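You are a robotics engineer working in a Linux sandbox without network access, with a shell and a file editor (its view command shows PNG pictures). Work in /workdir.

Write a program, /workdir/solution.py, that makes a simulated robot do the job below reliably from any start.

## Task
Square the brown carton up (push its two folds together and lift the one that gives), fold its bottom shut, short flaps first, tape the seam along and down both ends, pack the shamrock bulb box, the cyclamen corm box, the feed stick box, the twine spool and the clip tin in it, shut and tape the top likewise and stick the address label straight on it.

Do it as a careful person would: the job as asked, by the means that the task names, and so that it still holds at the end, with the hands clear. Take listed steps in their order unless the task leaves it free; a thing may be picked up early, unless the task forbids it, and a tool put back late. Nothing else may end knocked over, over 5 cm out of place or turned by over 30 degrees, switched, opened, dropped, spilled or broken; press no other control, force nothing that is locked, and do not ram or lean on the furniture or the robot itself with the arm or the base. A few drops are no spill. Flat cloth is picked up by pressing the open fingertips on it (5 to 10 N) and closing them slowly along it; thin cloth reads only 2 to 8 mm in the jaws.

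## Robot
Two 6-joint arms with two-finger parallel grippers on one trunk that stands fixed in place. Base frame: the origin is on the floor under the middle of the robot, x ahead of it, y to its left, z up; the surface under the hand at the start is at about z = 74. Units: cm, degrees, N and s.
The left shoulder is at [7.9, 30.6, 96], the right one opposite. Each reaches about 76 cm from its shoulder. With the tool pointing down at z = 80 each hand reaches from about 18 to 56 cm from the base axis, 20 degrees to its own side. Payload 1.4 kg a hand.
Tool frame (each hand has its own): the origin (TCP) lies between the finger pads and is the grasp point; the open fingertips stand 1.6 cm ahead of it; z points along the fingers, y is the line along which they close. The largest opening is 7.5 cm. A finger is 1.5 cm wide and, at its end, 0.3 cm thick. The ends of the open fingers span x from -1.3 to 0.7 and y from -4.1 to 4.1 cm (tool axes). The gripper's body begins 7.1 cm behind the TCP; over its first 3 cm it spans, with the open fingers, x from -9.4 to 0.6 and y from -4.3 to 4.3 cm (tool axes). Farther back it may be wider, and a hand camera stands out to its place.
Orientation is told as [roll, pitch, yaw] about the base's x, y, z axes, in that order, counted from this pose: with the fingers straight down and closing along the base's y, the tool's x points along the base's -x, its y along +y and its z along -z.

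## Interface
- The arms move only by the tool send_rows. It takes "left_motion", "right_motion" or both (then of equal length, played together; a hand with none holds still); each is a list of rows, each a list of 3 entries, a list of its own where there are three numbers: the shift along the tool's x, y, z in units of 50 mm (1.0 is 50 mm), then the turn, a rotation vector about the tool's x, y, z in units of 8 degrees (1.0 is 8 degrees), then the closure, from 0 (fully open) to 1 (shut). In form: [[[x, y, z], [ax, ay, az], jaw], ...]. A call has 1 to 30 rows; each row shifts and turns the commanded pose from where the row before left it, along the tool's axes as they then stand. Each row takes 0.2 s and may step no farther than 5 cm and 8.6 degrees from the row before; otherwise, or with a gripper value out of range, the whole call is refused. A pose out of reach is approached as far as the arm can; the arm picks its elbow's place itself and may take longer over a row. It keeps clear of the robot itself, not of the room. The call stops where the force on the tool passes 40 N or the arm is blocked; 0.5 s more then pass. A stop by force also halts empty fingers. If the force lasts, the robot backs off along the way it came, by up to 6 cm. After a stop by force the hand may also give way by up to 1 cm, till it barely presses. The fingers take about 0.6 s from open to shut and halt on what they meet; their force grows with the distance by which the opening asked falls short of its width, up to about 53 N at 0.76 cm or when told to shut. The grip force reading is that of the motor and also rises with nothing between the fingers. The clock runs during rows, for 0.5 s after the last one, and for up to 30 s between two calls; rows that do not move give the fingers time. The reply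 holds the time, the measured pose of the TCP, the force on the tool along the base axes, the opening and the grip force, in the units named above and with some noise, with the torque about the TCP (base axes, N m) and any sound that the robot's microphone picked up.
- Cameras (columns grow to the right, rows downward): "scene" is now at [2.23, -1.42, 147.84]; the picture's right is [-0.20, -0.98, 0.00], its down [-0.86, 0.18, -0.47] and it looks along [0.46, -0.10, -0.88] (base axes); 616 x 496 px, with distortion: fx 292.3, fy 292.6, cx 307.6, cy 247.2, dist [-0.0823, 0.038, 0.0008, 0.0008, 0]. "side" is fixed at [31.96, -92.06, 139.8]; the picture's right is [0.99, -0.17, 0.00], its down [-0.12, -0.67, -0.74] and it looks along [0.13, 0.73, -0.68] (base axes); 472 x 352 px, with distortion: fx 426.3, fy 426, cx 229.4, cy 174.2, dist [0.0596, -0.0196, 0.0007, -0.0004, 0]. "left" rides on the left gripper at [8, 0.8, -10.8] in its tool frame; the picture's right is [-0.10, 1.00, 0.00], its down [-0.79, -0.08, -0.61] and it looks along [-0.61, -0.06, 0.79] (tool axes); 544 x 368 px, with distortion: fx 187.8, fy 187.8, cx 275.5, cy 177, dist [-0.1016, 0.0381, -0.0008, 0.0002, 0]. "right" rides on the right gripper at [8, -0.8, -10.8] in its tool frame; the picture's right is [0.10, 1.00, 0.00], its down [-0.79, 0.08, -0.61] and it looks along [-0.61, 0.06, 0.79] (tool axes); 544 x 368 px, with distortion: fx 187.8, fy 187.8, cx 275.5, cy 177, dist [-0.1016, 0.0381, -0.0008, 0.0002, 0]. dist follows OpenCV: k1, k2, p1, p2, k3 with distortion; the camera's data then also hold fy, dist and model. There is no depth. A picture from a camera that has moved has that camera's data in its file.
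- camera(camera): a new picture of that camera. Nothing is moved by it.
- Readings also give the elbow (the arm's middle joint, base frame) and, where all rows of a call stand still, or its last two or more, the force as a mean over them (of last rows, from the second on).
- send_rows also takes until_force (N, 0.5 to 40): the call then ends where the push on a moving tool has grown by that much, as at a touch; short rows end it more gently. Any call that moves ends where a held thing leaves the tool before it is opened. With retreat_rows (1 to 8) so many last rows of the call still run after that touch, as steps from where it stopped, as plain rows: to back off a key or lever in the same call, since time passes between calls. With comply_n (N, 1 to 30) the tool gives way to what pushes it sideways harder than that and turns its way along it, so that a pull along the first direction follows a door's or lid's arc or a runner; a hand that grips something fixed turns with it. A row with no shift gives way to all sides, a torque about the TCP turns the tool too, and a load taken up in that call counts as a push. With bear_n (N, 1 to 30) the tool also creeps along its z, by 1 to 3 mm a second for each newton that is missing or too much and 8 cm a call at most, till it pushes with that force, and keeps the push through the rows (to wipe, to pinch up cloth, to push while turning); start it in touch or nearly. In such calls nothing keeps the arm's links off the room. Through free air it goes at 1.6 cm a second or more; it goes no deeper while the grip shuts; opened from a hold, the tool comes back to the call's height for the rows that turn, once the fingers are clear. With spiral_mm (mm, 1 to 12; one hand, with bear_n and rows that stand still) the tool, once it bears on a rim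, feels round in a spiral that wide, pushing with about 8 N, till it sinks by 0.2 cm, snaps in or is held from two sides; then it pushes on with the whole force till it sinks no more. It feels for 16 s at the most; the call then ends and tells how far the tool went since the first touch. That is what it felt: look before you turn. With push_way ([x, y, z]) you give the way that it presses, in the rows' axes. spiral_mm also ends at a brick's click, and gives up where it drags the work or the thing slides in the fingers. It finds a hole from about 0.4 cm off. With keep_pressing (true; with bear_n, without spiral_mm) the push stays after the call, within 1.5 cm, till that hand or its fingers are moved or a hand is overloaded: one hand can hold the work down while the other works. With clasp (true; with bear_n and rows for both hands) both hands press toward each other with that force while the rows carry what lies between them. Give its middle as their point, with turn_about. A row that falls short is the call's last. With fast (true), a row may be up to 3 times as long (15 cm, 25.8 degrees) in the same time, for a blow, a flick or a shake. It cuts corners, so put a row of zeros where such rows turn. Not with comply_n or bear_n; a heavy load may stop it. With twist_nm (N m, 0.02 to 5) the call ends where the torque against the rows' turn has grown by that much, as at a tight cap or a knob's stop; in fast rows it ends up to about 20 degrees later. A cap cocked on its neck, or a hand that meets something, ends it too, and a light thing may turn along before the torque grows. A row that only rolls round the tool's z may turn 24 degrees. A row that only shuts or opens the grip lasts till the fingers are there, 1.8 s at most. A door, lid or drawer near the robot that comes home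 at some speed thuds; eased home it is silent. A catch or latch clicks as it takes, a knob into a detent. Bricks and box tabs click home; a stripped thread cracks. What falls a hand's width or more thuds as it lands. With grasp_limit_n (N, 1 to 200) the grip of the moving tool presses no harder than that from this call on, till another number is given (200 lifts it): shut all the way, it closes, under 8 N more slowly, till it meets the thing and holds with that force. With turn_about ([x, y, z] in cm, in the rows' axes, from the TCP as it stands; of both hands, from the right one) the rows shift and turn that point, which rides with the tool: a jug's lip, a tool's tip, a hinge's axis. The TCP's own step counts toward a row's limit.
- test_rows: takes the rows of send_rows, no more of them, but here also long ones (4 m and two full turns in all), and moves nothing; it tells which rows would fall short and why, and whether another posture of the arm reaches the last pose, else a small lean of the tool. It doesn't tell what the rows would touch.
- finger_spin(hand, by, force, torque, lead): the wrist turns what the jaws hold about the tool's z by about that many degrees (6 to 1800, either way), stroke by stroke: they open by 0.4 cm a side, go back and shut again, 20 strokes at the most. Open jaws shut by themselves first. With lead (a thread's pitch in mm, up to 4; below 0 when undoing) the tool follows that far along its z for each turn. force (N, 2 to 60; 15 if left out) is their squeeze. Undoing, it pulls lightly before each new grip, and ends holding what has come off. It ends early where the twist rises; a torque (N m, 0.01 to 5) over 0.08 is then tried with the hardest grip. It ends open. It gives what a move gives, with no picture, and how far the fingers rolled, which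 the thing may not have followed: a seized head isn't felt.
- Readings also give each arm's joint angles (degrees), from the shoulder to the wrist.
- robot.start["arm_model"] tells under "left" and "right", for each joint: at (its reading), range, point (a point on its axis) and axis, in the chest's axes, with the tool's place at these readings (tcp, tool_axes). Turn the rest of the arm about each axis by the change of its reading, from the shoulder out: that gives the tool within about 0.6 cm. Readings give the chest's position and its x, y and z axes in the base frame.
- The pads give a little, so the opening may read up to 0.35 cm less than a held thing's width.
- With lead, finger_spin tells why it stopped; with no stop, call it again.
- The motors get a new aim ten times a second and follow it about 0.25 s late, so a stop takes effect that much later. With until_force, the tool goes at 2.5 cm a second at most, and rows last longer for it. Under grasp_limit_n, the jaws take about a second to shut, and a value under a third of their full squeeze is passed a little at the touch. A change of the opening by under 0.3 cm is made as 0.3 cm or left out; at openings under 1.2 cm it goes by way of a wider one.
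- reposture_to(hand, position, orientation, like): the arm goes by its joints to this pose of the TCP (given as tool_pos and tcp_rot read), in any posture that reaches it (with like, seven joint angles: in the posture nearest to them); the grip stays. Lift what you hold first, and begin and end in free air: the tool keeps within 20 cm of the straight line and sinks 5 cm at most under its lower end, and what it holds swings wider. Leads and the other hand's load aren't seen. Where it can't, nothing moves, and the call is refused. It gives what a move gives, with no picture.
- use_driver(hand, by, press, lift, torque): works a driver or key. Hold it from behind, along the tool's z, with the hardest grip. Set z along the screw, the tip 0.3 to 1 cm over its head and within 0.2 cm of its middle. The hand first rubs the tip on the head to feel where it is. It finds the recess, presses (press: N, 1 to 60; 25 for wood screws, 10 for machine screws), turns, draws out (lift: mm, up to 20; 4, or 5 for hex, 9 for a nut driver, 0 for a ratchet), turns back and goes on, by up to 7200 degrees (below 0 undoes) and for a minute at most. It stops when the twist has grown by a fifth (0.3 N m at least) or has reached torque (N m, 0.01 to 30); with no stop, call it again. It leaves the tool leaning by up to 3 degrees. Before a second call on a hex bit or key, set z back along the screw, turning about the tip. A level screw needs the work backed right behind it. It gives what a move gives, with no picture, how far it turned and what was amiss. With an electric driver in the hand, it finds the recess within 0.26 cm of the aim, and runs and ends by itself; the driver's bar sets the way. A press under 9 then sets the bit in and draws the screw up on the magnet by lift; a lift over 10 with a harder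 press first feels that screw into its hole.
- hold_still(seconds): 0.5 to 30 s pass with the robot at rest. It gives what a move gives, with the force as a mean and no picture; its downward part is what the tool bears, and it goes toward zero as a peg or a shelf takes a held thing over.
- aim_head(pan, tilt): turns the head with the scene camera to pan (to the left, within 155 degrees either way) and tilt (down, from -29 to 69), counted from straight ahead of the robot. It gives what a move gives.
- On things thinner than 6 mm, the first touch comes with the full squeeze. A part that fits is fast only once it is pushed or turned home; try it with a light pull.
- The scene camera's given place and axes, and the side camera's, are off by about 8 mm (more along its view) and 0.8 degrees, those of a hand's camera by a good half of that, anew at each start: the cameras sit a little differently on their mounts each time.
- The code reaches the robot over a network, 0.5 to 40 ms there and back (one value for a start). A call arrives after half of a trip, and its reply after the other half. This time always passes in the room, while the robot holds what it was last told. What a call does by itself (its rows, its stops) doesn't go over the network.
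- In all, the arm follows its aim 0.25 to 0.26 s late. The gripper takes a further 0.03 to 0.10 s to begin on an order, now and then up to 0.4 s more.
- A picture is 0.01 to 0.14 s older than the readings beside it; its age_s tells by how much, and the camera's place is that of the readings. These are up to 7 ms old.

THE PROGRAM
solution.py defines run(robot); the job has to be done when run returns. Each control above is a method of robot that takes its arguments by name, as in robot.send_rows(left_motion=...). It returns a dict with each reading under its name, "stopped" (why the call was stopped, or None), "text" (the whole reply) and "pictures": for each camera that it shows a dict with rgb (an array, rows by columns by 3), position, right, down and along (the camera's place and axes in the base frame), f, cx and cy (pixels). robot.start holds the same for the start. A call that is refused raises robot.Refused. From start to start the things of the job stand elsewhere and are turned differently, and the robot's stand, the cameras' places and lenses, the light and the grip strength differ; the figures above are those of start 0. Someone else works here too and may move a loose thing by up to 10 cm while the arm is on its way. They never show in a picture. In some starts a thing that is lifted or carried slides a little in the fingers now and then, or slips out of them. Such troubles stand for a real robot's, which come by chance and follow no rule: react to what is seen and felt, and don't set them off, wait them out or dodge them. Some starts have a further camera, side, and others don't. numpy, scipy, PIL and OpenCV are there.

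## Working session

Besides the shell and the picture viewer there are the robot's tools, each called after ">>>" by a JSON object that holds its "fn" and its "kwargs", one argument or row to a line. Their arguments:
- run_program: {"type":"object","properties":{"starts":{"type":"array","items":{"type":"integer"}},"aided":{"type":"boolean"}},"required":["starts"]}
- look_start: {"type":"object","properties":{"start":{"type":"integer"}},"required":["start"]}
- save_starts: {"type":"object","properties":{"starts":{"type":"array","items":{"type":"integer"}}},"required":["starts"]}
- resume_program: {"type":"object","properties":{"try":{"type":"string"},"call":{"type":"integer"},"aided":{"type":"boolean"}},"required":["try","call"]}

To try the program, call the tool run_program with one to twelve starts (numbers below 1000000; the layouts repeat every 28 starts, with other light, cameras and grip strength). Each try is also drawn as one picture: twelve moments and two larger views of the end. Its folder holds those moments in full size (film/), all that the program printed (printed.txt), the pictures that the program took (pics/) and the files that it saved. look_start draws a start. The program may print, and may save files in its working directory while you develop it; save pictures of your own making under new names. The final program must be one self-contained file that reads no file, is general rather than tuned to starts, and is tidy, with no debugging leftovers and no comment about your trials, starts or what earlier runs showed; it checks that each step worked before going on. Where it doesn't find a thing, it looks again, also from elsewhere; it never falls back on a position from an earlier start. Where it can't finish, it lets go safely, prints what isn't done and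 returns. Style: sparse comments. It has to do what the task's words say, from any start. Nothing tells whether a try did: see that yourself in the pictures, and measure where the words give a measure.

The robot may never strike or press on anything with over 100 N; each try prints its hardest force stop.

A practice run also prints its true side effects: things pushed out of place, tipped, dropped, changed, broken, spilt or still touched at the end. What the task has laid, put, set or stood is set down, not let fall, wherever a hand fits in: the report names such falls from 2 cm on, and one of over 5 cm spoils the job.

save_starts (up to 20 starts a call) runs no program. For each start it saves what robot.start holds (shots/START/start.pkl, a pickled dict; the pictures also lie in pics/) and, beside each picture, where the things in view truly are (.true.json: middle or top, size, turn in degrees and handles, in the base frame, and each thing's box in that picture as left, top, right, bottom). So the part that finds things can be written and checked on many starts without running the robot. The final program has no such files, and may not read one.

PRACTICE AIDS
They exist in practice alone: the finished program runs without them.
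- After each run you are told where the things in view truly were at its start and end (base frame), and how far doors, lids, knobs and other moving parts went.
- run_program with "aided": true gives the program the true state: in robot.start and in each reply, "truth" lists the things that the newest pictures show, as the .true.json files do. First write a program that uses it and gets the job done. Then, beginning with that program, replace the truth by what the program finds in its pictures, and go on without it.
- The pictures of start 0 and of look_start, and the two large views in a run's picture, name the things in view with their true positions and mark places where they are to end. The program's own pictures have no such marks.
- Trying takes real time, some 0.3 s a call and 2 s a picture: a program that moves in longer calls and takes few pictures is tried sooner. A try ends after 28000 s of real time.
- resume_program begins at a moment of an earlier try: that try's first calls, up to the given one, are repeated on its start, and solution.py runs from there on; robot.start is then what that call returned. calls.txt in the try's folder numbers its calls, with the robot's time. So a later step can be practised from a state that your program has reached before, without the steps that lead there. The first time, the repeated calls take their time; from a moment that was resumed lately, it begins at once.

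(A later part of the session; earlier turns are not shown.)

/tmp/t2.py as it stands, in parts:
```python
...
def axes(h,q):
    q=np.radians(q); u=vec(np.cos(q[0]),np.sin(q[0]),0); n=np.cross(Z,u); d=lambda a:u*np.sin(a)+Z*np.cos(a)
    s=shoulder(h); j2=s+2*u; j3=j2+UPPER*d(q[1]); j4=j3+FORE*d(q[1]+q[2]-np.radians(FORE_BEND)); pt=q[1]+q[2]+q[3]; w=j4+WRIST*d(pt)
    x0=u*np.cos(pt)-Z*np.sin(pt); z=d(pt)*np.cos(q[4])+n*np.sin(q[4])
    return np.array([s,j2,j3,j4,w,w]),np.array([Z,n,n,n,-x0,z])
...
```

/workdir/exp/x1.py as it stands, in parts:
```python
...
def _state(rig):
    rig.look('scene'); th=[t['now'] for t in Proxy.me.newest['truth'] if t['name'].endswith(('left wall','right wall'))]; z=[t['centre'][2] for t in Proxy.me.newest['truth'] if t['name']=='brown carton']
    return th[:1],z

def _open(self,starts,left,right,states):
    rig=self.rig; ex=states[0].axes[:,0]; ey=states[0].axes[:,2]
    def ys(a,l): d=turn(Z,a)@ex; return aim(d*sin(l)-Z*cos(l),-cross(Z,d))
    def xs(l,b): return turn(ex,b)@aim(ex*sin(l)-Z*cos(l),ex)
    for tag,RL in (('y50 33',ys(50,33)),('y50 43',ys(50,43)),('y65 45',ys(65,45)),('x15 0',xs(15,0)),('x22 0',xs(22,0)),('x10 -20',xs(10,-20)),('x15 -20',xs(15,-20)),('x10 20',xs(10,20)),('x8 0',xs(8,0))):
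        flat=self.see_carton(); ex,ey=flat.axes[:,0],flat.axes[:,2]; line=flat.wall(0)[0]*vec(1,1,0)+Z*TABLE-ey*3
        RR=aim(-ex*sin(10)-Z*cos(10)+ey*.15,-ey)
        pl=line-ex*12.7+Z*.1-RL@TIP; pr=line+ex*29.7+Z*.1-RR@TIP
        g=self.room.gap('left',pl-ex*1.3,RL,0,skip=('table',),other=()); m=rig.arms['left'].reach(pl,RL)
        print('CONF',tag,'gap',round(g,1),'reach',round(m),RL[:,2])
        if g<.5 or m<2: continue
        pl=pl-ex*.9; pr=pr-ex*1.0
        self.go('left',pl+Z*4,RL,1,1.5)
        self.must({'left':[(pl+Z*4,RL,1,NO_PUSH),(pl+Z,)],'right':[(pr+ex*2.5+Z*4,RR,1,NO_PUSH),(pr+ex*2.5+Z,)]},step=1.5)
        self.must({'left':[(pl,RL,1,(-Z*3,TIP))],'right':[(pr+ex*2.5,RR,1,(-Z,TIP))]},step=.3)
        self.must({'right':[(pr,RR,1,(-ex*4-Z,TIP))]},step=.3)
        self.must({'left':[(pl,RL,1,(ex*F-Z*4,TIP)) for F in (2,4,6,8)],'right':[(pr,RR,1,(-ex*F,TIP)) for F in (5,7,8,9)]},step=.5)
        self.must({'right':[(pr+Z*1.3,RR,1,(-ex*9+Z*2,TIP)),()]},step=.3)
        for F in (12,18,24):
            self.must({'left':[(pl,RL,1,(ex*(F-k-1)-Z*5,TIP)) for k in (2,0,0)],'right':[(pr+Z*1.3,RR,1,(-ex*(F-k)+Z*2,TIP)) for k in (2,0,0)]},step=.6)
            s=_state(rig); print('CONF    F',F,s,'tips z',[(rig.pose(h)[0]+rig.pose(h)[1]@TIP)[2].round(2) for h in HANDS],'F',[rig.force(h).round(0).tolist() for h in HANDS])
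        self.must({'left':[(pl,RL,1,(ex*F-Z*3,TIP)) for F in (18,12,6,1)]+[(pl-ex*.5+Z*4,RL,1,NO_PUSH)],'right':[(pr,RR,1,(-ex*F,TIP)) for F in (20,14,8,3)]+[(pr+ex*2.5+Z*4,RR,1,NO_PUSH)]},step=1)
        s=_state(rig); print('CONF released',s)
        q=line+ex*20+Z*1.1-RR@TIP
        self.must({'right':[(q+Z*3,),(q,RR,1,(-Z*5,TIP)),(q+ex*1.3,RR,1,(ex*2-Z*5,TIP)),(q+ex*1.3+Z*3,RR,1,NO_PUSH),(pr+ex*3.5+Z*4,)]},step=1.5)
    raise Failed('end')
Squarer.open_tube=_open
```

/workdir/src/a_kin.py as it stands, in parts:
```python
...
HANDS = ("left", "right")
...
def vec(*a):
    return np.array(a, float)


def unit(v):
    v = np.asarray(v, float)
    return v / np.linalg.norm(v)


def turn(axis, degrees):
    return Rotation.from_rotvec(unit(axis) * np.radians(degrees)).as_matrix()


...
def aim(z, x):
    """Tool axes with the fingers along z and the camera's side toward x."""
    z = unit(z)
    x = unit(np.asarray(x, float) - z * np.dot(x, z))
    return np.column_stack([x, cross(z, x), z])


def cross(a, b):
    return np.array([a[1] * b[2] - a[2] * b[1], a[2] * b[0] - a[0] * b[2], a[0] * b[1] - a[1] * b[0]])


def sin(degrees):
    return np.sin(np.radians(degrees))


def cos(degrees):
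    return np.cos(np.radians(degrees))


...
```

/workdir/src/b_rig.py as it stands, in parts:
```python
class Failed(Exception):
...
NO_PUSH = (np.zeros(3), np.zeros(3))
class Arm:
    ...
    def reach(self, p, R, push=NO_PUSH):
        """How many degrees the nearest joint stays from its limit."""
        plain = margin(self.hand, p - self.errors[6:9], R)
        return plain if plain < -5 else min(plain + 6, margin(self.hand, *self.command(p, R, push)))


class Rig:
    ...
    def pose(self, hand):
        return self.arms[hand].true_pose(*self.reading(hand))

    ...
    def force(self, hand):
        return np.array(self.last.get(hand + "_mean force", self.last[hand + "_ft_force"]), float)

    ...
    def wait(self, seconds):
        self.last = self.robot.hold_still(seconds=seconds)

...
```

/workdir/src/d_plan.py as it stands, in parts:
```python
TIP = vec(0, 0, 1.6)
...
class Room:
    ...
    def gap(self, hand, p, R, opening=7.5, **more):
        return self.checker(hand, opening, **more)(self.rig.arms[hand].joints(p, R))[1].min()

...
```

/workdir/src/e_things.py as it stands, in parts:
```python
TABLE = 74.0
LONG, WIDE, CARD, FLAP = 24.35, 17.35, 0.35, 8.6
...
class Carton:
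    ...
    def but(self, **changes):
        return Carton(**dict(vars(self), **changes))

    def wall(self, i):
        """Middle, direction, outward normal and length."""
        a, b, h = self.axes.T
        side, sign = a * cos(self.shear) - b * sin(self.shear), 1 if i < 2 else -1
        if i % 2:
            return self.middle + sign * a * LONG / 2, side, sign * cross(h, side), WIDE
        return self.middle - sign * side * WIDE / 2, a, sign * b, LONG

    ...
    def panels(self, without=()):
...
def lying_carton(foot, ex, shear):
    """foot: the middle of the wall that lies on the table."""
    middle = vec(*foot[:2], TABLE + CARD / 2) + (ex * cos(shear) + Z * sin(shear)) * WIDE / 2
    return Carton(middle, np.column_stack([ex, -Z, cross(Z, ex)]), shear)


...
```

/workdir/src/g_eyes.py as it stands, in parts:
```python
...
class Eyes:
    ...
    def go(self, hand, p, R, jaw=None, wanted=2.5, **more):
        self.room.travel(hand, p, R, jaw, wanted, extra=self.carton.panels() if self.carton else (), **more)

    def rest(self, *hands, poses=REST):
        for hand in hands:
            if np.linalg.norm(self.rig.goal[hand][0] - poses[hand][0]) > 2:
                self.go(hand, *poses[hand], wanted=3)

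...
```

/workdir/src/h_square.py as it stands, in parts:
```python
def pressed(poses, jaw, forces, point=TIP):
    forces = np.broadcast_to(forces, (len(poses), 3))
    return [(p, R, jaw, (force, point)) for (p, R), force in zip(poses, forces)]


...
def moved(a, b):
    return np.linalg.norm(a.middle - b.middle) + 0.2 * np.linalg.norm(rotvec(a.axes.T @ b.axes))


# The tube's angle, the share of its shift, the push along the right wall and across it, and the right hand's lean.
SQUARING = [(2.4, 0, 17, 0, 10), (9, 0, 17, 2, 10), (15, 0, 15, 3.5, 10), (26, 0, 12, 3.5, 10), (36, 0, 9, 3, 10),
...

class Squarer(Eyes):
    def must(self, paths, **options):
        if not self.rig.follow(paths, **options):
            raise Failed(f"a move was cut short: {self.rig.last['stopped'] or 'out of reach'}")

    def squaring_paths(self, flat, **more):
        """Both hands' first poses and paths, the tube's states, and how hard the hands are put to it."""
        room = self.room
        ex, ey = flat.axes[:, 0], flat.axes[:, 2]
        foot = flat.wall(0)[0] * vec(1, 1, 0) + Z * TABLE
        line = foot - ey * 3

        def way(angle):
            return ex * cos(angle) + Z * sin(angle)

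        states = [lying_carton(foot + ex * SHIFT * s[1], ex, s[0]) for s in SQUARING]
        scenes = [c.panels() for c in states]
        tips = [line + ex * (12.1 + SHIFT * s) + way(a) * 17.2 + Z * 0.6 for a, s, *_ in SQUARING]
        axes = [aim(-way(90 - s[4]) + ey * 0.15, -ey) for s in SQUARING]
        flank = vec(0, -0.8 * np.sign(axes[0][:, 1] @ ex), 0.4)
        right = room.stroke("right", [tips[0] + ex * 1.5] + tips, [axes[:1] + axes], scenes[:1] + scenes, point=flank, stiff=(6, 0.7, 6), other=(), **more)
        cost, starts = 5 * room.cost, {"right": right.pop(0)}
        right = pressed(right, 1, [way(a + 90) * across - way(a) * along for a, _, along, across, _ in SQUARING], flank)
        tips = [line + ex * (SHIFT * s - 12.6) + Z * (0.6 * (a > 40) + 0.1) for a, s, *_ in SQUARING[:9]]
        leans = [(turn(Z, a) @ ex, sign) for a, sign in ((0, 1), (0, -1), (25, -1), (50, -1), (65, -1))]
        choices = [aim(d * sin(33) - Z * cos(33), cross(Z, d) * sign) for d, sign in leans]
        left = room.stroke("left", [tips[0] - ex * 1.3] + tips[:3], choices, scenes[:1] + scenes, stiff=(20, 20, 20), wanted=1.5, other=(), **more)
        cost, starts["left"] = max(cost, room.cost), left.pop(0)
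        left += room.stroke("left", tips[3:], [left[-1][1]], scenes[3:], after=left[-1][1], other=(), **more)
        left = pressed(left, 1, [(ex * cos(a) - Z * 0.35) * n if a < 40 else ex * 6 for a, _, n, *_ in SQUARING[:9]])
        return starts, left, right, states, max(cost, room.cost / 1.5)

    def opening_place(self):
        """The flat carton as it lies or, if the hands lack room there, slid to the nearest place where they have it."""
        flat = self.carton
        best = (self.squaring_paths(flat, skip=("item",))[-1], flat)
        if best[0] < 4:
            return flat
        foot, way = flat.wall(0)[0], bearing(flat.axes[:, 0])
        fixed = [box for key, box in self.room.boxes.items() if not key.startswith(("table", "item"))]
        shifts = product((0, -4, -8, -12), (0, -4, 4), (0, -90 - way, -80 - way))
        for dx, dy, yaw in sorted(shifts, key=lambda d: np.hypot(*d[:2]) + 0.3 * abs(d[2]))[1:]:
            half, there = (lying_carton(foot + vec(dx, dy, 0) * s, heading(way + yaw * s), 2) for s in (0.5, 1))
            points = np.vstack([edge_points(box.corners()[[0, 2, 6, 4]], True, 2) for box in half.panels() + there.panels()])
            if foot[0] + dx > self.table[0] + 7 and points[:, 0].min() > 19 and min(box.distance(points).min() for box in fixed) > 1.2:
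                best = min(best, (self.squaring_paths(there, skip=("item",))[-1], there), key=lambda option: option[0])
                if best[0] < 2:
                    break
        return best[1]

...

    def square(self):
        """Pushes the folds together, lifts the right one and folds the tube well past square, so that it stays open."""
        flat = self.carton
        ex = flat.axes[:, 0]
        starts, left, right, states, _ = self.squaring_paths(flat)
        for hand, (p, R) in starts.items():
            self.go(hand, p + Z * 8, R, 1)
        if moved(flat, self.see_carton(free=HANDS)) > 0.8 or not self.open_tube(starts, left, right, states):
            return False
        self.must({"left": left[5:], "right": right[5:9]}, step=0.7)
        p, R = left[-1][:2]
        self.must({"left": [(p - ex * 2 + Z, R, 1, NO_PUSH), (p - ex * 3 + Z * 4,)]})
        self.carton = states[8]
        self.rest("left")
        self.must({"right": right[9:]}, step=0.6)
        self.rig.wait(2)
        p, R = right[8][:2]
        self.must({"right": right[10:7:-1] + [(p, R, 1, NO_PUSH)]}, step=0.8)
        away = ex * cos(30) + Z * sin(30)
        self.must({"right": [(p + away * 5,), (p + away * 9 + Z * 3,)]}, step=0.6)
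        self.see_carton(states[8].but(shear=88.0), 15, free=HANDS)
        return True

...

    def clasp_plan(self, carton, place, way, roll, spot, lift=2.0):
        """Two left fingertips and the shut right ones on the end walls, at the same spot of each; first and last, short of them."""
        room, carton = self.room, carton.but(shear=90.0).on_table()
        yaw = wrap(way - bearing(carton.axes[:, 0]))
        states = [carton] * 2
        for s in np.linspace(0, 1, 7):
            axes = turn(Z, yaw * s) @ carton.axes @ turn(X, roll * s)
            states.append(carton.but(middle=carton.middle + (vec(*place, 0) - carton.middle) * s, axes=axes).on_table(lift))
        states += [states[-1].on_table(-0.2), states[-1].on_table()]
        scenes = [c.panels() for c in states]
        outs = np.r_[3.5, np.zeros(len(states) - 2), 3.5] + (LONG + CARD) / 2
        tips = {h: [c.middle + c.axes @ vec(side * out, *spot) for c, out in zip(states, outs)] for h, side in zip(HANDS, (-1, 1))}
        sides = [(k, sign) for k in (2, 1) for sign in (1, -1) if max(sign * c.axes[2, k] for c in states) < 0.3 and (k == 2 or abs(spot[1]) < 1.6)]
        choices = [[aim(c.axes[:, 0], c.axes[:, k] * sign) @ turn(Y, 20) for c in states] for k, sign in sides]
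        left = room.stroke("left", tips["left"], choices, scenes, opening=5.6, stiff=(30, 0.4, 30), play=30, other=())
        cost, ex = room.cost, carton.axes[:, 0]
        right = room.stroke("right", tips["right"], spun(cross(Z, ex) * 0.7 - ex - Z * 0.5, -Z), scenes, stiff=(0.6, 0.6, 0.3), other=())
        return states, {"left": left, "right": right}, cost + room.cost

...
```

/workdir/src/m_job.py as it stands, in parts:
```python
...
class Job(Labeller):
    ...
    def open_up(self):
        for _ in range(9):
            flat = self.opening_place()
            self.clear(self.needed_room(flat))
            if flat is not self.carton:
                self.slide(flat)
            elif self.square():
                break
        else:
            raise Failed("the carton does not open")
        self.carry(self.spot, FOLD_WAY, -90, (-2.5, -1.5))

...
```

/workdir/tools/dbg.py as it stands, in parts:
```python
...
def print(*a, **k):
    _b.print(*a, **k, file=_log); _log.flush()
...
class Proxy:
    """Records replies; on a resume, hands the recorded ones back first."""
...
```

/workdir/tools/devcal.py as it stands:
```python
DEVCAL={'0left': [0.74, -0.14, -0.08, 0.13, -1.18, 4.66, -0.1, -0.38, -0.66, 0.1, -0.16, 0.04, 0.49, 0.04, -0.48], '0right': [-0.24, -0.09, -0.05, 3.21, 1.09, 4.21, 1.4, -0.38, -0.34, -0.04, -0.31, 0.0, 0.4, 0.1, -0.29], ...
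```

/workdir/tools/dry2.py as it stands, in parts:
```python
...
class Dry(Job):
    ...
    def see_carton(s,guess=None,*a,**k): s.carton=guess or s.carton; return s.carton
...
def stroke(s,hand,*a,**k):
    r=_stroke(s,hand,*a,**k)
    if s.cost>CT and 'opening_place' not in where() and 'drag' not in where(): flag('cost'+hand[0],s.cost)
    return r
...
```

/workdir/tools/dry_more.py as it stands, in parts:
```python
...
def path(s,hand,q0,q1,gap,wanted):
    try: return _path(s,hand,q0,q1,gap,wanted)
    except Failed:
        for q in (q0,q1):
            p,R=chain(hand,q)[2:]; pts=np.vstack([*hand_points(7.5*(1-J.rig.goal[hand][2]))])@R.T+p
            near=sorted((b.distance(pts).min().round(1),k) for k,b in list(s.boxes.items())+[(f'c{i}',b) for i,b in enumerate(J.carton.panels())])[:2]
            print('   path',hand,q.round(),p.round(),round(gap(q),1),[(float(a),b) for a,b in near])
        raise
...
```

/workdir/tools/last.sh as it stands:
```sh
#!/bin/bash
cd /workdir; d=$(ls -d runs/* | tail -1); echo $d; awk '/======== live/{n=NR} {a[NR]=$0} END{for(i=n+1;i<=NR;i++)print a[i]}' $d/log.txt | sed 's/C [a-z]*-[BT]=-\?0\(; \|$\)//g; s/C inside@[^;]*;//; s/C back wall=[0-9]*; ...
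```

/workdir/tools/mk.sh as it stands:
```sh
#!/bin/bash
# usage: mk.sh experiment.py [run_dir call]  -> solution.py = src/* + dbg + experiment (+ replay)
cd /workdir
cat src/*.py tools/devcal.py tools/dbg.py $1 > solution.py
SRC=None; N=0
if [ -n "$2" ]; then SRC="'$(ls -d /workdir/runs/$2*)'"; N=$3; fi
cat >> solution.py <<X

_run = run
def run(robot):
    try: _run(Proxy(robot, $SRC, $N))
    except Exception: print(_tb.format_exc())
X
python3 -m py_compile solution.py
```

```bash
cd /workdir; python3 - <<'E'
s=open('exp/x1.py').read()
i=s.index("def _open")
s=s[:i]+'''
def _open(self,starts,left,right,states):
    rig=self.rig; ex=states[0].axes[:,0]; ey=states[0].axes[:,2]
    def ys(a,l): d=turn(Z,a)@ex; return aim(d*sin(l)-Z*cos(l),-cross(Z,d))
    def yr(a,l): d=-turn(Z,-a)@ex; return aim(d*sin(l)-Z*cos(l),cross(Z,d))
    O,W,T_,B=turn(ex,20)@ys(0,5),ys(50,45),aim(-ex*sin(10)-Z*cos(10)+ey*.15,-ey),yr(45,45)
    def tip(h): return rig.pose(h)[0]+rig.pose(h)[1]@TIP
    for tag,RL,RR,hover in (('OT',O,T_,0),('OB',O,B,0),('WB',W,B,0),('W55 T',ys(50,55),T_,0),('OH',O,B,.5),('WH',W,B,.5),('WH3',W,B,.3)):
        flat=self.see_carton(); ex,ey=flat.axes[:,0],flat.axes[:,2]; line=flat.wall(0)[0]*vec(1,1,0)+Z*TABLE-ey*3
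        pl=line-ex*13.6+Z*.1-RL@TIP; pr=line+ex*28.5+Z*.1-RR@TIP
        g=[self.room.gap(h,p,R,0,skip=('table',),other=()) for h,p,R in(('left',pl,RL),('right',pr+ex*2.5,RR))]; m=rig.arms['left'].reach(pl,RL),rig.arms['right'].reach(pr,RR)
        print('CONF',tag,'gap',np.round(g,1),'reach',np.round(m))
        if min(g)<.3 or min(m)<2: continue
        self.go('left',pl+Z*4,RL,1,1.5); self.go('right',pr+ex*2.5+Z*4,RR,1,1.5)
        self.must({'left':[(pl+Z,)],'right':[(pr+ex*2.5+Z,)]},step=1.5)
        self.must({'left':[(pl,RL,1,(-Z*3,TIP))],'right':[(pr+ex*2.5,RR,1,(-Z*2,TIP))]},step=.3)
        z0=tip('right')[2]; pr=pr+Z*(z0-TABLE-.1+max(hover,.15))
        for k in range(3):
            self.must({'right':[(pr+ex*2.5,RR,1,NO_PUSH),()]},step=.3)
            pr=pr+Z*.8*(z0+max(hover,.15)-tip('right')[2])
        self.must({'right':[(pr,RR,1,(-ex*3,TIP))]},step=.3)
        print('CONF   z0',z0.round(2),'tip',tip('right').round(2),'past',((pr-rig.pose('right')[0])@ex).round(1))
        if (pr-rig.pose('right')[0])@ex<.7:
          self.must({'left':[(pl,RL,1,(ex*F-Z*4,TIP)) for F in (2,4,6)],'right':[(pr,RR,1,(-ex*F,TIP)) for F in (5,7,8)]},step=.5)
          self.must({'right':[(pr+Z*1.0,RR,1,(-ex*8+Z*1,TIP)),()]},step=.3)
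          for F in (10,14,19,24):
            self.must({'left':[(pl,RL,1,(ex*(F-k-1)-Z*5,TIP)) for k in (2,0,0)],'right':[(pr+Z*1.0,RR,1,(-ex*(F-k)+Z*1,TIP)) for k in (2,0,0)]},step=.6)
            s=_state(rig); print('CONF    F',F,s[0],[t['pivot'][2] for t in Proxy.me.newest['truth'] if t['name'].endswith('back wall')],'tips z',[tip(h)[2].round(2) for h in HANDS],'F',[rig.force(h).round(0).tolist() for h in HANDS])
            if s[0] and s[0][0]>4 or abs(rig.force('right')[1])<F-7: break
          self.must({'left':[(pl,RL,1,(ex*1-Z*3,TIP))],'right':[(pr,RR,1,(-ex*3,TIP))]},step=1)
        self.must({'left':[(pl-ex*.5+Z*4,RL,1,NO_PUSH)],'right':[(pr+ex*2.5+Z*4,RR,1,NO_PUSH)]},step=1)
        flat=self.see_carton(); q=flat.wall(0)[0]+flat.axes[:,0]*10+Z*1-T_@TIP; d=(states[0].middle-flat.middle-ex*1.5)*vec(1,1,0)
        self.go('right',q+Z*3,T_,1,1.5)
        self.must({'right':[(q,T_,1,(-Z*5,TIP)),(q+d,T_,1,(unit(d)*2-Z*5,TIP)),(q+d+Z*3,T_,1,NO_PUSH)]},step=.6)
    raise Failed('end')
Squarer.open_tube=_open
'''
open('exp/x1.py','w').write(s)
E
tools/mk.sh exp/x1.py 058 60
```

```text
(no output)
```

>>> {"fn": "resume_program", "kwargs": {
  "try": "058_start4",
  "call": 60,
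  "aided": true
}}

```text
start 4: the program ran to its end; ended at 171 s after 19 calls; force stops 0; side effects: none; picture: runs/064_start4/film.png
truly, at the start (base frame, cm): brown carton middle [49.5, -6.5, 74.2], turned -90.0 degrees; shamrock bulb box middle [50.2, 33.1, 76.0], turned 86.0 degrees; brown carton inside top [45.0, -6.5, 82.8], turned -90.0 degrees; cyclamen corm box middle [58.4, 27.0, 76.0], turned 121.0 degrees; feed stick box middle [41.2, 25.3, 75.2], turned 130.0 degrees; twine spool middle [69.4, 27.5, 75.9], turned 145.0 degrees; clip tin middle [39.6, 13.8, 75.5], turned -174.0 degrees; address label middle [59.0, 14.0, 81.5], turned -90.0 degrees; brown carton front bottom flap middle [40.1, -6.5, 74.2], turned to 0.0 degrees (shut 90.0, open 0.0); brown carton left bottom flap middle [40.5, -3.0, 74.9], turned to 0.0 degrees (shut 90.0, open 0.0); brown carton back bottom flap middle [40.1, -23.5, 75.2], turned to 0.0 degrees (shut 90.0, open 0.0); brown carton left wall middle [49.5, -3.0, 74.9], turned to 2.0 degrees (shut 90.0, open 0.0); brown carton right bottom flap middle [40.5, -27.0, 74.5], turned to -0.0 degrees (shut 90.0, open 0.0); brown carton back wall middle [49.5, -23.5, 75.2], turned to 178.0 degrees (shut 90.0, open 0.0); spider plantlet middle [49.9, 73.3, 79.8], turned 90.0 degrees; brown carton right wall middle [49.5, -27.0, 74.5], turned to 2.0 degrees (shut 90.0, open 0.0)
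truly, at the end (base frame, cm): shamrock bulb box middle [50.2, 33.1, 76.0], turned 86.0 degrees; brown carton inside top [45.5, -4.9, 82.8], turned -91.0 degrees; cyclamen corm box middle [58.4, 27.0, 76.0], turned 121.0 degrees; feed stick box middle [41.2, 25.3, 75.2], turned 130.0 degrees; twine spool middle [69.4, 27.5, 75.9], turned 145.0 degrees; clip tin middle [33.7, 18.6, 75.5], turned 6.0 degrees; address label middle [59.0, 14.0, 81.5], turned -90.0 degrees; brown carton back wall middle [49.5, -22.0, 75.2], turned to 178.0 degrees (shut 90.0, open 0.0); brown carton left wall middle [50.0, -1.5, 74.9], turned to 2.0 degrees (shut 90.0, open 0.0); brown carton left bottom flap middle [41.0, -1.3, 74.9], turned to 0.0 degrees (shut 90.0, open 0.0); brown carton back bottom flap middle [40.1, -21.7, 75.2], turned to 0.0 degrees (shut 90.0, open 0.0); brown carton back top flap middle [58.9, -22.2, 75.2], turned to 0.0 degrees (shut 90.0, open 0.0); brown carton front bottom flap middle [40.5, -4.8, 74.2], turned to 0.0 degrees (shut 90.0, open 0.0); brown carton right bottom flap middle [40.4, -25.3, 74.5], turned to -0.0 degrees (shut 90.0, open 0.0); brown carton right top flap middle [58.4, -25.7, 74.5], turned to -0.0 degrees (shut 90.0, open 0.0); brown carton front top flap middle [59.3, -5.2, 74.2], turned to 0.0 degrees (shut 90.0, open 0.0)
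truly, parts that move: brown carton front bottom flap turns from 90 (shut) to 0 (open) degrees: 0 at the start, 0 to 0 on the way, 0 at the end; brown carton left bottom flap turns from 90 (shut) to 0 (open) degrees: 0 at the start, 0 to 0 on the way, 0 at the end; brown carton back bottom flap turns from 90 (shut) to 0 (open) degrees: 0 at the start, 0 to 0 on the way, 0 at the end; brown carton left wall turns from 90 (shut) to 0 (open) degrees: 2 at the start, 2 to 2 on the way, 2 at the end; brown carton right bottom flap turns from 90 (shut) to 0 (open) degrees: -0 at the start, -0 to -0 on the way, -0 at the end; brown carton back wall turns from 90 (shut) to 0 (open) degrees: 178 at the start, 178 to 178 on the way, 178 at the end; brown carton right wall turns from 90 (shut) to 0 (open) degrees: 2 at the start, 2 to 2 on the way, 2 at the end; brown carton right top flap turns from 90 (shut) to 0 (open) degrees: -0 at the start, -0 to -0 on the way, -0 at the end
```

```bash
cd /workdir; tools/last.sh | grep "CONF\|>>\|Error\|Failed\|!!" | cut -c1-200 | sed 's/np.float64//g'
```

```text
CONF OT gap [1.4 1.4] reach [69. 51.]
CONF   z0 73.93 tip [ 46.3  -34.48  74.07] past 0.8
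CONF OB gap [ 1.1 -0.7] reach [69. 47.]
CONF WB gap [ 1.6 -0.7] reach [47. 47.]
CONF W55 T gap [-0.1  2.2] reach [35. 52.]
CONF OH gap [ 1.1 -0.6] reach [69. 47.]
CONF WH gap [ 1.7 -0.7] reach [47. 47.]
CONF WH3 gap [ 1.6 -0.7] reach [47. 47.]
    raise Failed('end')
<run_path>.Failed: end
```

```bash
cd /workdir; python3 - <<'E'
s=open('exp/x1.py').read()
s=s.replace("@ex<.7:","@ex<1.2:").replace("('W55 T',ys(50,55),T_,0),","")
s=s.replace("    def tip(h):","""    line=states[0].wall(0)[0]*vec(1,1,0)+Z*TABLE-ey*3
    for a in (0,20,45,60,75): print('CONF g',a,[round(self.room.gap('right',line+ex*(30.5+dy)+X*dx+Z*.1-yr(a,l)@TIP,yr(a,l),0,skip=('table',),other=()),1) for l in (35,45) for dx,dy in ((0,0),(-4,0),(-4,-2),(-7,-2))])
    def tip(h):""")
open('exp/x1.py','w').write(s)
E
tools/mk.sh exp/x1.py 058 60; mkdir -p /tmp/o; cd /tmp/o; cat > /workdir/tools/offline.sh <<'E'
#!/bin/bash
mkdir -p /tmp/o; cd /tmp/o; python3 -c "
import runpy
try: runpy.run_path('/workdir/solution.py')['run'](None)
except SystemExit: pass
"; cat log.txt
E
chmod +x /workdir/tools/offline.sh; /workdir/tools/offline.sh | grep "CONF\|Error" | sed 's/np.float64//g'
```

```text
CONF g 0 [(-2.1), (-1.7), (-0.3), (1.0), (-2.3), (-1.8), (-1.6), (0.2)]
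CONF g 20 [(-2.1), (-0.7), (-0.2), (2.3), (-2.5), (-0.7), (-0.2), (2.3)]
CONF g 45 [(-0.4), (1.2), (2.1), (3.2), (-1.0), (0.1), (2.1), (2.6)]
CONF g 60 [(0.6), (1.9), (3.3), (4.2), (0.6), (1.3), (3.3), (3.8)]
CONF g 75 [(1.4), (3.6), (5.1), (6.1), (2.1), (3.4), (5.3), (6.0)]
```

```bash
cd /workdir; python3 - <<'E'
s=open('exp/x1.py').read()
s=s.replace("yr(45,45)","yr(60,47)").replace("    for a in (0,20,45,60,75): print","    for a in (): print")
open('exp/x1.py','w').write(s)
E
tools/mk.sh exp/x1.py 058 60
```

```text
(no output)
```

>>> {"fn": "resume_program", "kwargs": {
  "try": "058_start4",
  "call": 60,
  "aided": true
}}

```text
start 4: the program ran to its end; ended at 305 s after 94 calls; force stops 0; side effects: none; picture: runs/065_start4/film.png
truly, at the start (base frame, cm): brown carton middle [49.5, -6.5, 74.2], turned -90.0 degrees; shamrock bulb box middle [50.2, 33.1, 76.0], turned 86.0 degrees; brown carton inside top [45.0, -6.5, 82.8], turned -90.0 degrees; cyclamen corm box middle [58.4, 27.0, 76.0], turned 121.0 degrees; feed stick box middle [41.2, 25.3, 75.2], turned 130.0 degrees; twine spool middle [69.4, 27.5, 75.9], turned 145.0 degrees; clip tin middle [39.6, 13.8, 75.5], turned -174.0 degrees; address label middle [59.0, 14.0, 81.5], turned -90.0 degrees; brown carton front bottom flap middle [40.1, -6.5, 74.2], turned to 0.0 degrees (shut 90.0, open 0.0); brown carton left bottom flap middle [40.5, -3.0, 74.9], turned to 0.0 degrees (shut 90.0, open 0.0); brown carton back bottom flap middle [40.1, -23.5, 75.2], turned to 0.0 degrees (shut 90.0, open 0.0); brown carton left wall middle [49.5, -3.0, 74.9], turned to 2.0 degrees (shut 90.0, open 0.0); brown carton right bottom flap middle [40.5, -27.0, 74.5], turned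 to -0.0 degrees (shut 90.0, open 0.0); brown carton back wall middle [49.5, -23.5, 75.2], turned to 178.0 degrees (shut 90.0, open 0.0); spider plantlet middle [49.9, 73.3, 79.8], turned 90.0 degrees; brown carton right wall middle [49.5, -27.0, 74.5], turned to 2.0 degrees (shut 90.0, open 0.0)
truly, at the end (base frame, cm): shamrock bulb box middle [50.2, 33.1, 76.0], turned 86.0 degrees; brown carton inside top [46.4, -3.8, 82.8], turned -101.0 degrees; cyclamen corm box middle [58.4, 27.0, 76.0], turned 121.0 degrees; feed stick box middle [41.2, 25.3, 75.2], turned 130.0 degrees; twine spool middle [69.4, 27.5, 75.9], turned 145.0 degrees; clip tin middle [33.7, 18.6, 75.5], turned 6.0 degrees; address label middle [59.0, 14.0, 81.5], turned -90.0 degrees; brown carton back wall middle [47.7, -21.3, 75.2], turned to 178.0 degrees (shut 90.0, open 0.0); brown carton left bottom flap middle [42.6, 0.5, 74.9], turned to 0.1 degrees (shut 90.0, open 0.0); brown carton back top flap middle [56.9, -23.0, 75.1], turned to 0.2 degrees (shut 90.0, open 0.0); brown carton back bottom flap middle [38.5, -19.6, 75.1], turned to 0.2 degrees (shut 90.0, open 0.0); brown carton left wall middle [51.5, -1.2, 74.9], turned to 2.0 degrees (shut 90.0, open 0.0); brown carton right top flap middle [55.9, -26.4, 74.5], turned to -0.1 degrees (shut 90.0, open 0.0); brown carton right bottom flap middle [38.2, -23.1, 74.5], turned to -0.1 degrees (shut 90.0, open 0.0); brown carton front top flap middle [60.1, -6.3, 74.2], turned to 0.0 degrees (shut 90.0, open 0.0); label feeder middle [61.6, 14.0, 77.7], turned -90.0 degrees
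truly, parts that move: brown carton front bottom flap turns from 90 (shut) to 0 (open) degrees: 0 at the start, 0 to 0 on the way, 0 at the end; brown carton left bottom flap turns from 90 (shut) to 0 (open) degrees: 0 at the start, 0 to 0.1 on the way, 0.1 at the end; brown carton back bottom flap turns from 90 (shut) to 0 (open) degrees: 0 at the start, 0 to 0.2 on the way, 0.2 at the end; brown carton left wall turns from 90 (shut) to 0 (open) degrees: 2 at the start, 2 to 5.5 on the way, 2 at the end; brown carton right bottom flap turns from 90 (shut) to 0 (open) degrees: -0 at the start, -0.1 to -0 on the way, -0.1 at the end; brown carton back wall turns from 90 (shut) to 0 (open) degrees: 178 at the start, 174.5 to 178 on the way, 178 at the end; brown carton right wall turns from 90 (shut) to 0 (open) degrees: 2 at the start, 2 to 2 on the way, 2 at the end; brown carton right top flap turns from 90 (shut) to 0 (open) degrees: -0 at the start, -0.1 to -0 on the way, -0.1 at the end
```

```bash
cd /workdir; tools/last.sh | grep "CONF\|>>\|Error\|Failed\|!!" | cut -c1-200 | sed 's/np.float64//g'
```

```text
CONF OT gap [1.4 1.4] reach [69. 51.]
CONF   z0 73.95 tip [ 46.39 -34.45  74.04] past 0.8
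CONF    F 10 [2.0] [75.9] tips z [(74.29), (75.03)] F [[0.0, 8.0, 7.0], [0.0, -9.0, 0.0]]
CONF    F 14 [2.0] [76.1] tips z [(74.31), (75.17)] F [[-1.0, 13.0, 6.0], [1.0, -12.0, -1.0]]
CONF    F 19 [2.0] [76.2] tips z [(74.35), (75.28)] F [[-4.0, 21.0, 6.0], [-1.0, -16.0, 0.0]]
CONF    F 24 [2.0] [76.3] tips z [(74.42), (75.4)] F [[-0.0, 22.0, 7.0], [1.0, -22.0, -0.0]]
CONF OB gap [1.1 1.1] reach [69. 48.]
CONF   z0 73.94 tip [ 46.24 -33.07  74.05] past 0.2
CONF    F 10 [2.0] [75.9] tips z [(74.25), (74.9)] F [[-0.0, 7.0, 6.0], [-1.0, -8.0, 2.0]]
CONF    F 14 [2.0] [76.0] tips z [(74.29), (74.98)] F [[-1.0, 12.0, 6.0], [-1.0, -14.0, -0.0]]
CONF    F 19 [2.0] [76.2] tips z [(74.32), (75.16)] F [[-1.0, 16.0, 7.0], [-2.0, -17.0, 2.0]]
CONF    F 24 [2.0] [76.5] tips z [(74.38), (75.45)] F [[0.0, 21.0, 7.0], [-1.0, -23.0, 0.0]]
CONF WB gap [1.6 1.5] reach [48. 45.]
CONF   z0 73.95 tip [ 45.51 -32.74  74.01] past -0.2
CONF    F 10 [2.0] [75.9] tips z [(74.02), (74.94)] F [[-1.0, 7.0, 4.0], [-3.0, -12.0, -1.0]]
CONF    F 14 [2.0] [76.1] tips z [(74.06), (75.11)] F [[0.0, 11.0, 4.0], [-0.0, -16.0, -1.0]]
CONF    F 19 [2.0] [76.4] tips z [(74.12), (75.36)] F [[1.0, 15.0, 3.0], [-1.0, -19.0, 0.0]]
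CONF    F 24 [2.0] [76.5] tips z [(74.17), (75.53)] F [[1.0, 20.0, 4.0], [-2.0, -24.0, 0.0]]
CONF OH gap [0.4 1.9] reach [68. 43.]
CONF   z0 73.94 tip [ 44.99 -32.44  74.55] past -0.0
CONF    F 10 [2.3] [75.8] tips z [(74.21), (75.54)] F [[-1.0, 10.0, 6.0], [-1.0, -10.0, -1.0]]
CONF    F 14 [5.5] [76.0] tips z [(74.28), (75.77)] F [[4.0, 10.0, 6.0], [-2.0, -14.0, -1.0]]
CONF WH gap [-0.3  3.5] reach [48. 38.]
CONF WH3 gap [-0.4  3.5] reach [48. 38.]
    raise Failed('end')
<run_path>.Failed: end
```

```bash
cd /workdir; cp -r src old/src7; python3 - <<'E'
s=open('src/h_square.py').read()
a=s.index("# The tube's angle"); b=s.index("class Squarer")
s=s[:a]+'''# The tube's angle, the share of its shift, and the push along the right wall and across it.
SQUARING = [(2, 0, 21, 0), (9, 0, 21, 2), (15, 0, 17, 3.5), (26, 0, 12, 3.5), (36, 0, 10, 3), (47, 0.1, 9, 3), (60, 0.5, 8, 3),
            (75, 1, 9, 3), (90, 1, 10, 3), (105, 1, 10, 2.5), (120, 1, 7, 2.5), (138, 1, 4, 2.5)]
SHIFT = 9


'''+s[b:]
a=s.index("    def squaring_paths"); b=s.index("    def opening_place")
s=s[:a]+'''    def squaring_paths(self, flat, **more):
        """Both hands' paths, the tube's states, and how hard the hands are put to it."""
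        room = self.room
        ex, ey = flat.axes[:, 0], flat.axes[:, 2]
        foot = flat.wall(0)[0] * vec(1, 1, 0) + Z * TABLE - ex
        line = foot - ey * 3

        def way(angle):
            return ex * cos(angle) + Z * sin(angle)

        def leaning(side, swing, lean, flip=1):
            d = turn(Z, side * swing) @ ex * side
            return aim(d * sin(lean) - Z * cos(lean), -cross(Z, d) * side * flip)

        states = [lying_carton(foot + ex * SHIFT * s[1], ex, s[0]) for s in SQUARING]
        scenes = [c.panels() for c in states]
        tips = [line + ex * (12 + SHIFT * s) + way(a) * 17 + Z * CARD for a, s, *_ in SQUARING]
        corner = vec(0.7, -0.3, 1.6)
        choices = [leaning(-1, *pair) for pair in ((60, 47), (40, 44), (20, 42))]
        right = room.stroke("right", [tips[0] + ex * 3] + tips[:3], choices, scenes[:1] + scenes, point=corner, stiff=(10, 10, 10), wanted=1.5, other=(), **more)[1:]
        cost = room.cost
        right += room.stroke("right", tips[3:], [right[-1][1]], scenes[3:], point=corner, after=right[-1][1], stiff=(2, 2, 2), other=(), **more)
        cost = max(cost, room.cost)
        right = pressed(right, 1, [way(a + 90) * across - way(a) * along for a, _, along, across in SQUARING], corner)
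        tips = [line + ex * (SHIFT * s - 12.6) + Z * (0.6 * (a > 40) + 0.1) for a, s, *_ in SQUARING[:9]]
        choices = [leaning(1, 0, 35, -1)] + [leaning(1, swing, 35 + swing / 8) for swing in (0, 25, 50, 65)]
        left = room.stroke("left", tips[:3], choices, scenes, stiff=(20, 20, 20), wanted=1.5, other=(), **more)
        cost = max(cost, room.cost)
        left += room.stroke("left", tips[3:], [left[-1][1]], scenes[3:], after=left[-1][1], other=(), **more)
        left = pressed(left, 1, [ex * (n * cos(a) - 1) - Z * 4 if a < 40 else ex * 6 for a, _, n, _ in SQUARING[:9]])
        return left, right, states, max(cost, room.cost / 1.5)

'''+s[b:]
a=s.index("    def square(self)"); b=s.index("    def clasp_plan")
s=s[:a]+'''    def square(self, hover):
        """Pushes the folds together, lifts the right one and folds the tube well past square, so that it stays open."""
        flat = self.carton
        ex = flat.axes[:, 0]
        left, right, states, _ = self.squaring_paths(flat)
        self.go("left", left[0][0] + Z * 6, left[0][1], 1)
        self.go("right", right[0][0] + ex * 3 + Z * 6, right[0][1], 1)
        if moved(flat, self.see_carton(free=HANDS)) > 0.8:
            return False
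        if not self.open_tube(left, right, ex, hover):
            self.see_carton(flat, 10, free=HANDS)
            return False
        self.must({"left": left[5:], "right": right[5:9]}, step=0.7)
        p, R = left[-1][:2]
        self.must({"left": [(p - ex * 2 + Z, R, 1, NO_PUSH), (p - ex * 3 + Z * 4,)]})
        self.carton = states[8]
        self.rest("left")
        self.must({"right": right[9:]}, step=0.6)
        self.rig.wait(2)
        p, R = right[8][:2]
        self.must({"right": right[10:7:-1] + [(p, R, 1, NO_PUSH)]}, step=0.8)
        away = ex * cos(30) + Z * sin(30)
        self.must({"right": [(p + away * 5,), (p + away * 9 + Z * 3,)]}, step=0.6)
        self.see_carton(states[8].but(shear=88.0), 15, free=HANDS)
        return True

    def open_tube(self, left, right, ex, hover):
        """The tube opens only if the right fingertip meets its fold between the two layers, so that height is felt from the table."""
        rig, corner = self.rig, right[0][3][1]
        p, R = right[0][:2]

        def span():
            (a, A), (b, B) = map(rig.pose, HANDS)
            return np.linalg.norm(a + A @ TIP - b - B @ corner)

        self.must({"left": [(left[0][0] + Z,)], "right": [(p + ex * 3 + Z * 0.5,)]}, step=1.5)
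        self.must({"left": [(*left[0][:3], (-Z * 3, TIP))], "right": [(p + ex * 3 - Z * 0.5, R, 1, (-Z * 3, corner))]}, step=0.3)
        level = rig.pose("right")[0][2] + hover
        p = vec(*p[:2], level)
        for gap in (3, 2.6, 2.2, 1.8):
            self.must({"right": [(p + ex * gap, R, 1, NO_PUSH)]}, step=0.3)
            p[2] += 0.7 * (level - rig.pose("right")[0][2])
        self.must({"right": [(p, R, 1, (-ex * 4, corner))]}, step=0.3)
        opened = (p - rig.pose("right")[0]) @ ex < 1.3
        if opened:
            self.must({"left": [(None, None, None, (ex * 3 - Z * 4, TIP)), left[0]], "right": [(p, R, 1, (-ex * 7, corner)), (p, R, 1, right[0][3])]}, step=0.6)
            shut = span()
            self.must({"left": left[1:5], "right": right[1:5]}, step=0.6)
            opened = 1 < shut - span() < 4
            if opened:
                return True
            self.must({"left": left[4:], "right": right[4:]} and {"left": [(*left[0][:3], (ex * 5 - Z * 3, TIP))], "right": [(p, R, 1, (-ex * 6, corner))]}, step=0.6)
        self.must({"left": [(None, None, 1, NO_PUSH), (left[0][0] + Z * 5,)], "right": [(p + ex * 3, R, 1, NO_PUSH), (p + ex * 3 + Z * 5,)]}, step=0.8)
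        return False

'''+s[b:]
s=s.replace('{"left": left[4:], "right": right[4:]} and ','')
open('src/h_square.py','w').write(s)
s=open('src/m_job.py').read()
s=s.replace("""        for _ in range(9):
            flat = self.opening_place()""","""        for attempt in range(9):
            flat = self.opening_place()""").replace("elif self.square():","elif self.square((0.5, 0.62, 0.38)[attempt % 3]):")
open('src/m_job.py','w').write(s)
E
cat tools/dry2.py | head -120; cat tools/dryall.sh; python3 - <<'E'
import sys; sys.path.insert(0,'/workdir/tools')
import glob
exec(''.join(open(f).read() for f in sorted(glob.glob('/workdir/src/*.py'))))
ex=vec(0,-1,0); d=turn(Z,-60)@ex*-1; print(aim(d*sin(47)-Z*cos(47),cross(Z,d)).round(2))
E
```

```text
"""Kinematic dry run of the whole job with ideal perception: dry2.py layouts [-v] [upto step]"""
import sys,time,traceback
exec(open('/workdir/tools/vis.py').read())
TB=pickle.load(open('/workdir/tools/tables.pkl','rb'))
GUNS={1:(53.9,-45,-4),2:(61,-69,-14),9:(50,-55,7),13:(50,-69,10),20:(47,-73,29),23:(49,-53,29),4:(50,-49,10),5:(50,-49,10),14:(50,-49,10)}
import os
if os.path.exists('/workdir/tools/guns.txt'): GUNS.update({int(l.split()[0]):tuple(map(float,l.split()[1:4])) for l in open('/workdir/tools/guns.txt')})
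V='-v' in sys.argv
class Fake:
    def __init__(s,start): s.start=dict(start); s.at={}; s.rows=0; s.calls=0
    def send_rows(s,**k):
        r=dict(J.rig.last); r.update(stopped=None,text=''); s.calls+=1
        for h in HANDS:
            if h+'_motion' in k:
                p,R=s.at.get(h) or J.rig.cmd[h]; p=p.copy()
                for d,w,j in k[h+'_motion']:
                    p=p+R@np.array(d)*5; R=R@from_rotvec(np.array(w)*8)
                s.at[h]=(p,R); r[h+'_tool_pos']=p; r[h+'_tcp_rot']=to_rpy(R); r[h+'_opening']=max(7.5*(1-j),J.width if j==1 else 0); n=len(k[h+'_motion'])
        s.rows+=n; return r
    def hold_still(s,seconds): return J.rig.last
    def aim_head(s,pan,tilt): return J.rig.last
def where():
    return '/'.join([f.name for f in traceback.extract_stack() if f.filename=='<string>' and f.name not in ('must','follow','travel','stroke','approach','roll','<genexpr>','<listcomp>','play')][-2:])
def flag(kind,v):
    k=(STEP,where(),kind); FL[k]=max(FL.get(k,0),v)
class Dry(Job):
    width=0
    def survey(s):
        L=layout(N); tb=TB[N][0].copy(); tb[1]={12:30,27:35}.get(N,tb[1]); s.table=tb=np.round(tb/5)*5; fl=true_flat(N); s.carton=lying_carton(fl,heading(fl[2]),2)
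        po=poster_box(TB[N][1] if N in (1,2,9,13,20,23) else vec(tb[0]+43,tb[1]-60,0))
        s.room.boxes={"table":table_box(*tb,8),"poster":Box(po.middle+po.axes[:,0],po.axes,po.half*2+(3,2,2))}
        t=L['address label']; s.feeder=vec(*t['centre'][:2],t['yaw']+90); s.room.boxes.update(feeder_boxes(s.feeder,7.5))
        g=vec(*fl[:2],0)+heading(fl[2])*43+heading(fl[2]+90)*5
        s.gun=vec(*GUNS.get(N,(min(g[0],60),g[1],np.clip(fl[2]+100,-15,29)))); s.room.boxes.update(gun_boxes(s.gun))
        for k in ITEMS: s.note(Item(k,L[k]['centre'],L[k]['yaw'],ITEMS[k][1]))
        s.rest(*HANDS,poses=ASIDE)
    def seek(s,name,*a): s.width=ITEMS[name][1][1] if name in ITEMS else 2.3
    def see_gun(s,*a): return True
    def see_carton(s,guess=None,*a,**k): s.carton=guess or s.carton; return s.carton
    def relay(s,item,*a):
        Job.relay(s,item,*a); NOTE.append(f"{item.name[:2]}>{s.items[item.name].middle[0]:.0f},{s.items[item.name].middle[1]:.0f}")
exec(open('/workdir/tools/dry_more.py').read())
Rig.look=lambda s,n:None
_stroke=Room.stroke
def stroke(s,hand,*a,**k):
    r=_stroke(s,hand,*a,**k)
    if s.cost>CT and 'opening_place' not in where() and 'drag' not in where(): flag('cost'+hand[0],s.cost)
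    return r
Room.stroke=stroke; CT=12
_play=Rig.play
def play(s,tracks,options):
    for h,t in tracks.items():
        for p,R,j,push in t[::2]+t[-1:]:
            c=s.arms[h].command(p,R,push); r=reachable(h,*c,push[1]); e=np.linalg.norm(rotvec(c[1].T@r[1]))+5*np.linalg.norm(c[0]+c[1]@push[1]-r[0]-r[1]@push[1])
            if e>4: flag('reach'+h[0],e)
            pts=np.vstack([*hand_points(round(max(7.5*(1-j),0),1)),J.room.held[h]])@R.T+p
            for k,b in J.room.boxes.items():
                d=b.distance(pts).min()
                if d<0.1 and k!='table' and not (k.startswith('gun') and 'gun' in where()) and not (k.startswith('feeder l') and 'label' in where()) and not (k.startswith('item') and (where().endswith('drag') or np.linalg.norm((b.middle-p)[:2])<2.5 or where().endswith(('stow','stow/release')))): flag('hit'+h[0]+' '+k.replace('item ','')[:8],0.3-d)
    return _play(s,tracks,options)
Rig.play=play
upto=int(sys.argv[2]) if len(sys.argv)>2 and sys.argv[2].isdigit() else 99
for N in eval(sys.argv[1]):
    fake=Fake(pickle.load(open(f'/workdir/shots/{N}/start.pkl','rb'))); J=Dry(fake); FL={}; NOTE=[]; t0=time.time(); err=''
    try:
        for STEP,(name,f) in enumerate(J.steps()[:upto]): f(); NOTE+=['|'] if STEP==1 else []
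    except Exception as e: err=f'FAIL {STEP} {e} '+'/'.join(f.name for f in traceback.extract_tb(e.__traceback__)[1:]) if isinstance(e,Failed) else traceback.format_exc()
    print(f"{N}: y{J.spot[1]:.0f},{J.pack_spot[1]:.0f} {' '.join(NOTE)} {time.time()-t0:.0f}s",err)
    if FL: print('    ','; '.join(f"{k[0]}:{k[1].split('/')[-1]} {k[2]} {v:.{1 if v<5 else 0}f}" for k,v in FL.items()),flush=True)
#!/bin/bash
cd /workdir; export OMP_NUM_THREADS=1 OPENBLAS_NUM_THREADS=1
L=${2:-"[n for n in range(28) if n not in (5,14)]"}
python3 tools/dry2.py "$L[::2]" $1 > /tmp/d0.txt 2>&1 & python3 tools/dry2.py "$L[1::2]" $1 > /tmp/d1.txt 2>&1; wait; cat /tmp/d0.txt /tmp/d1.txt
[[-0.5   0.59  0.63]
 [ 0.87  0.34  0.37]
 [-0.    0.73 -0.68]]
```

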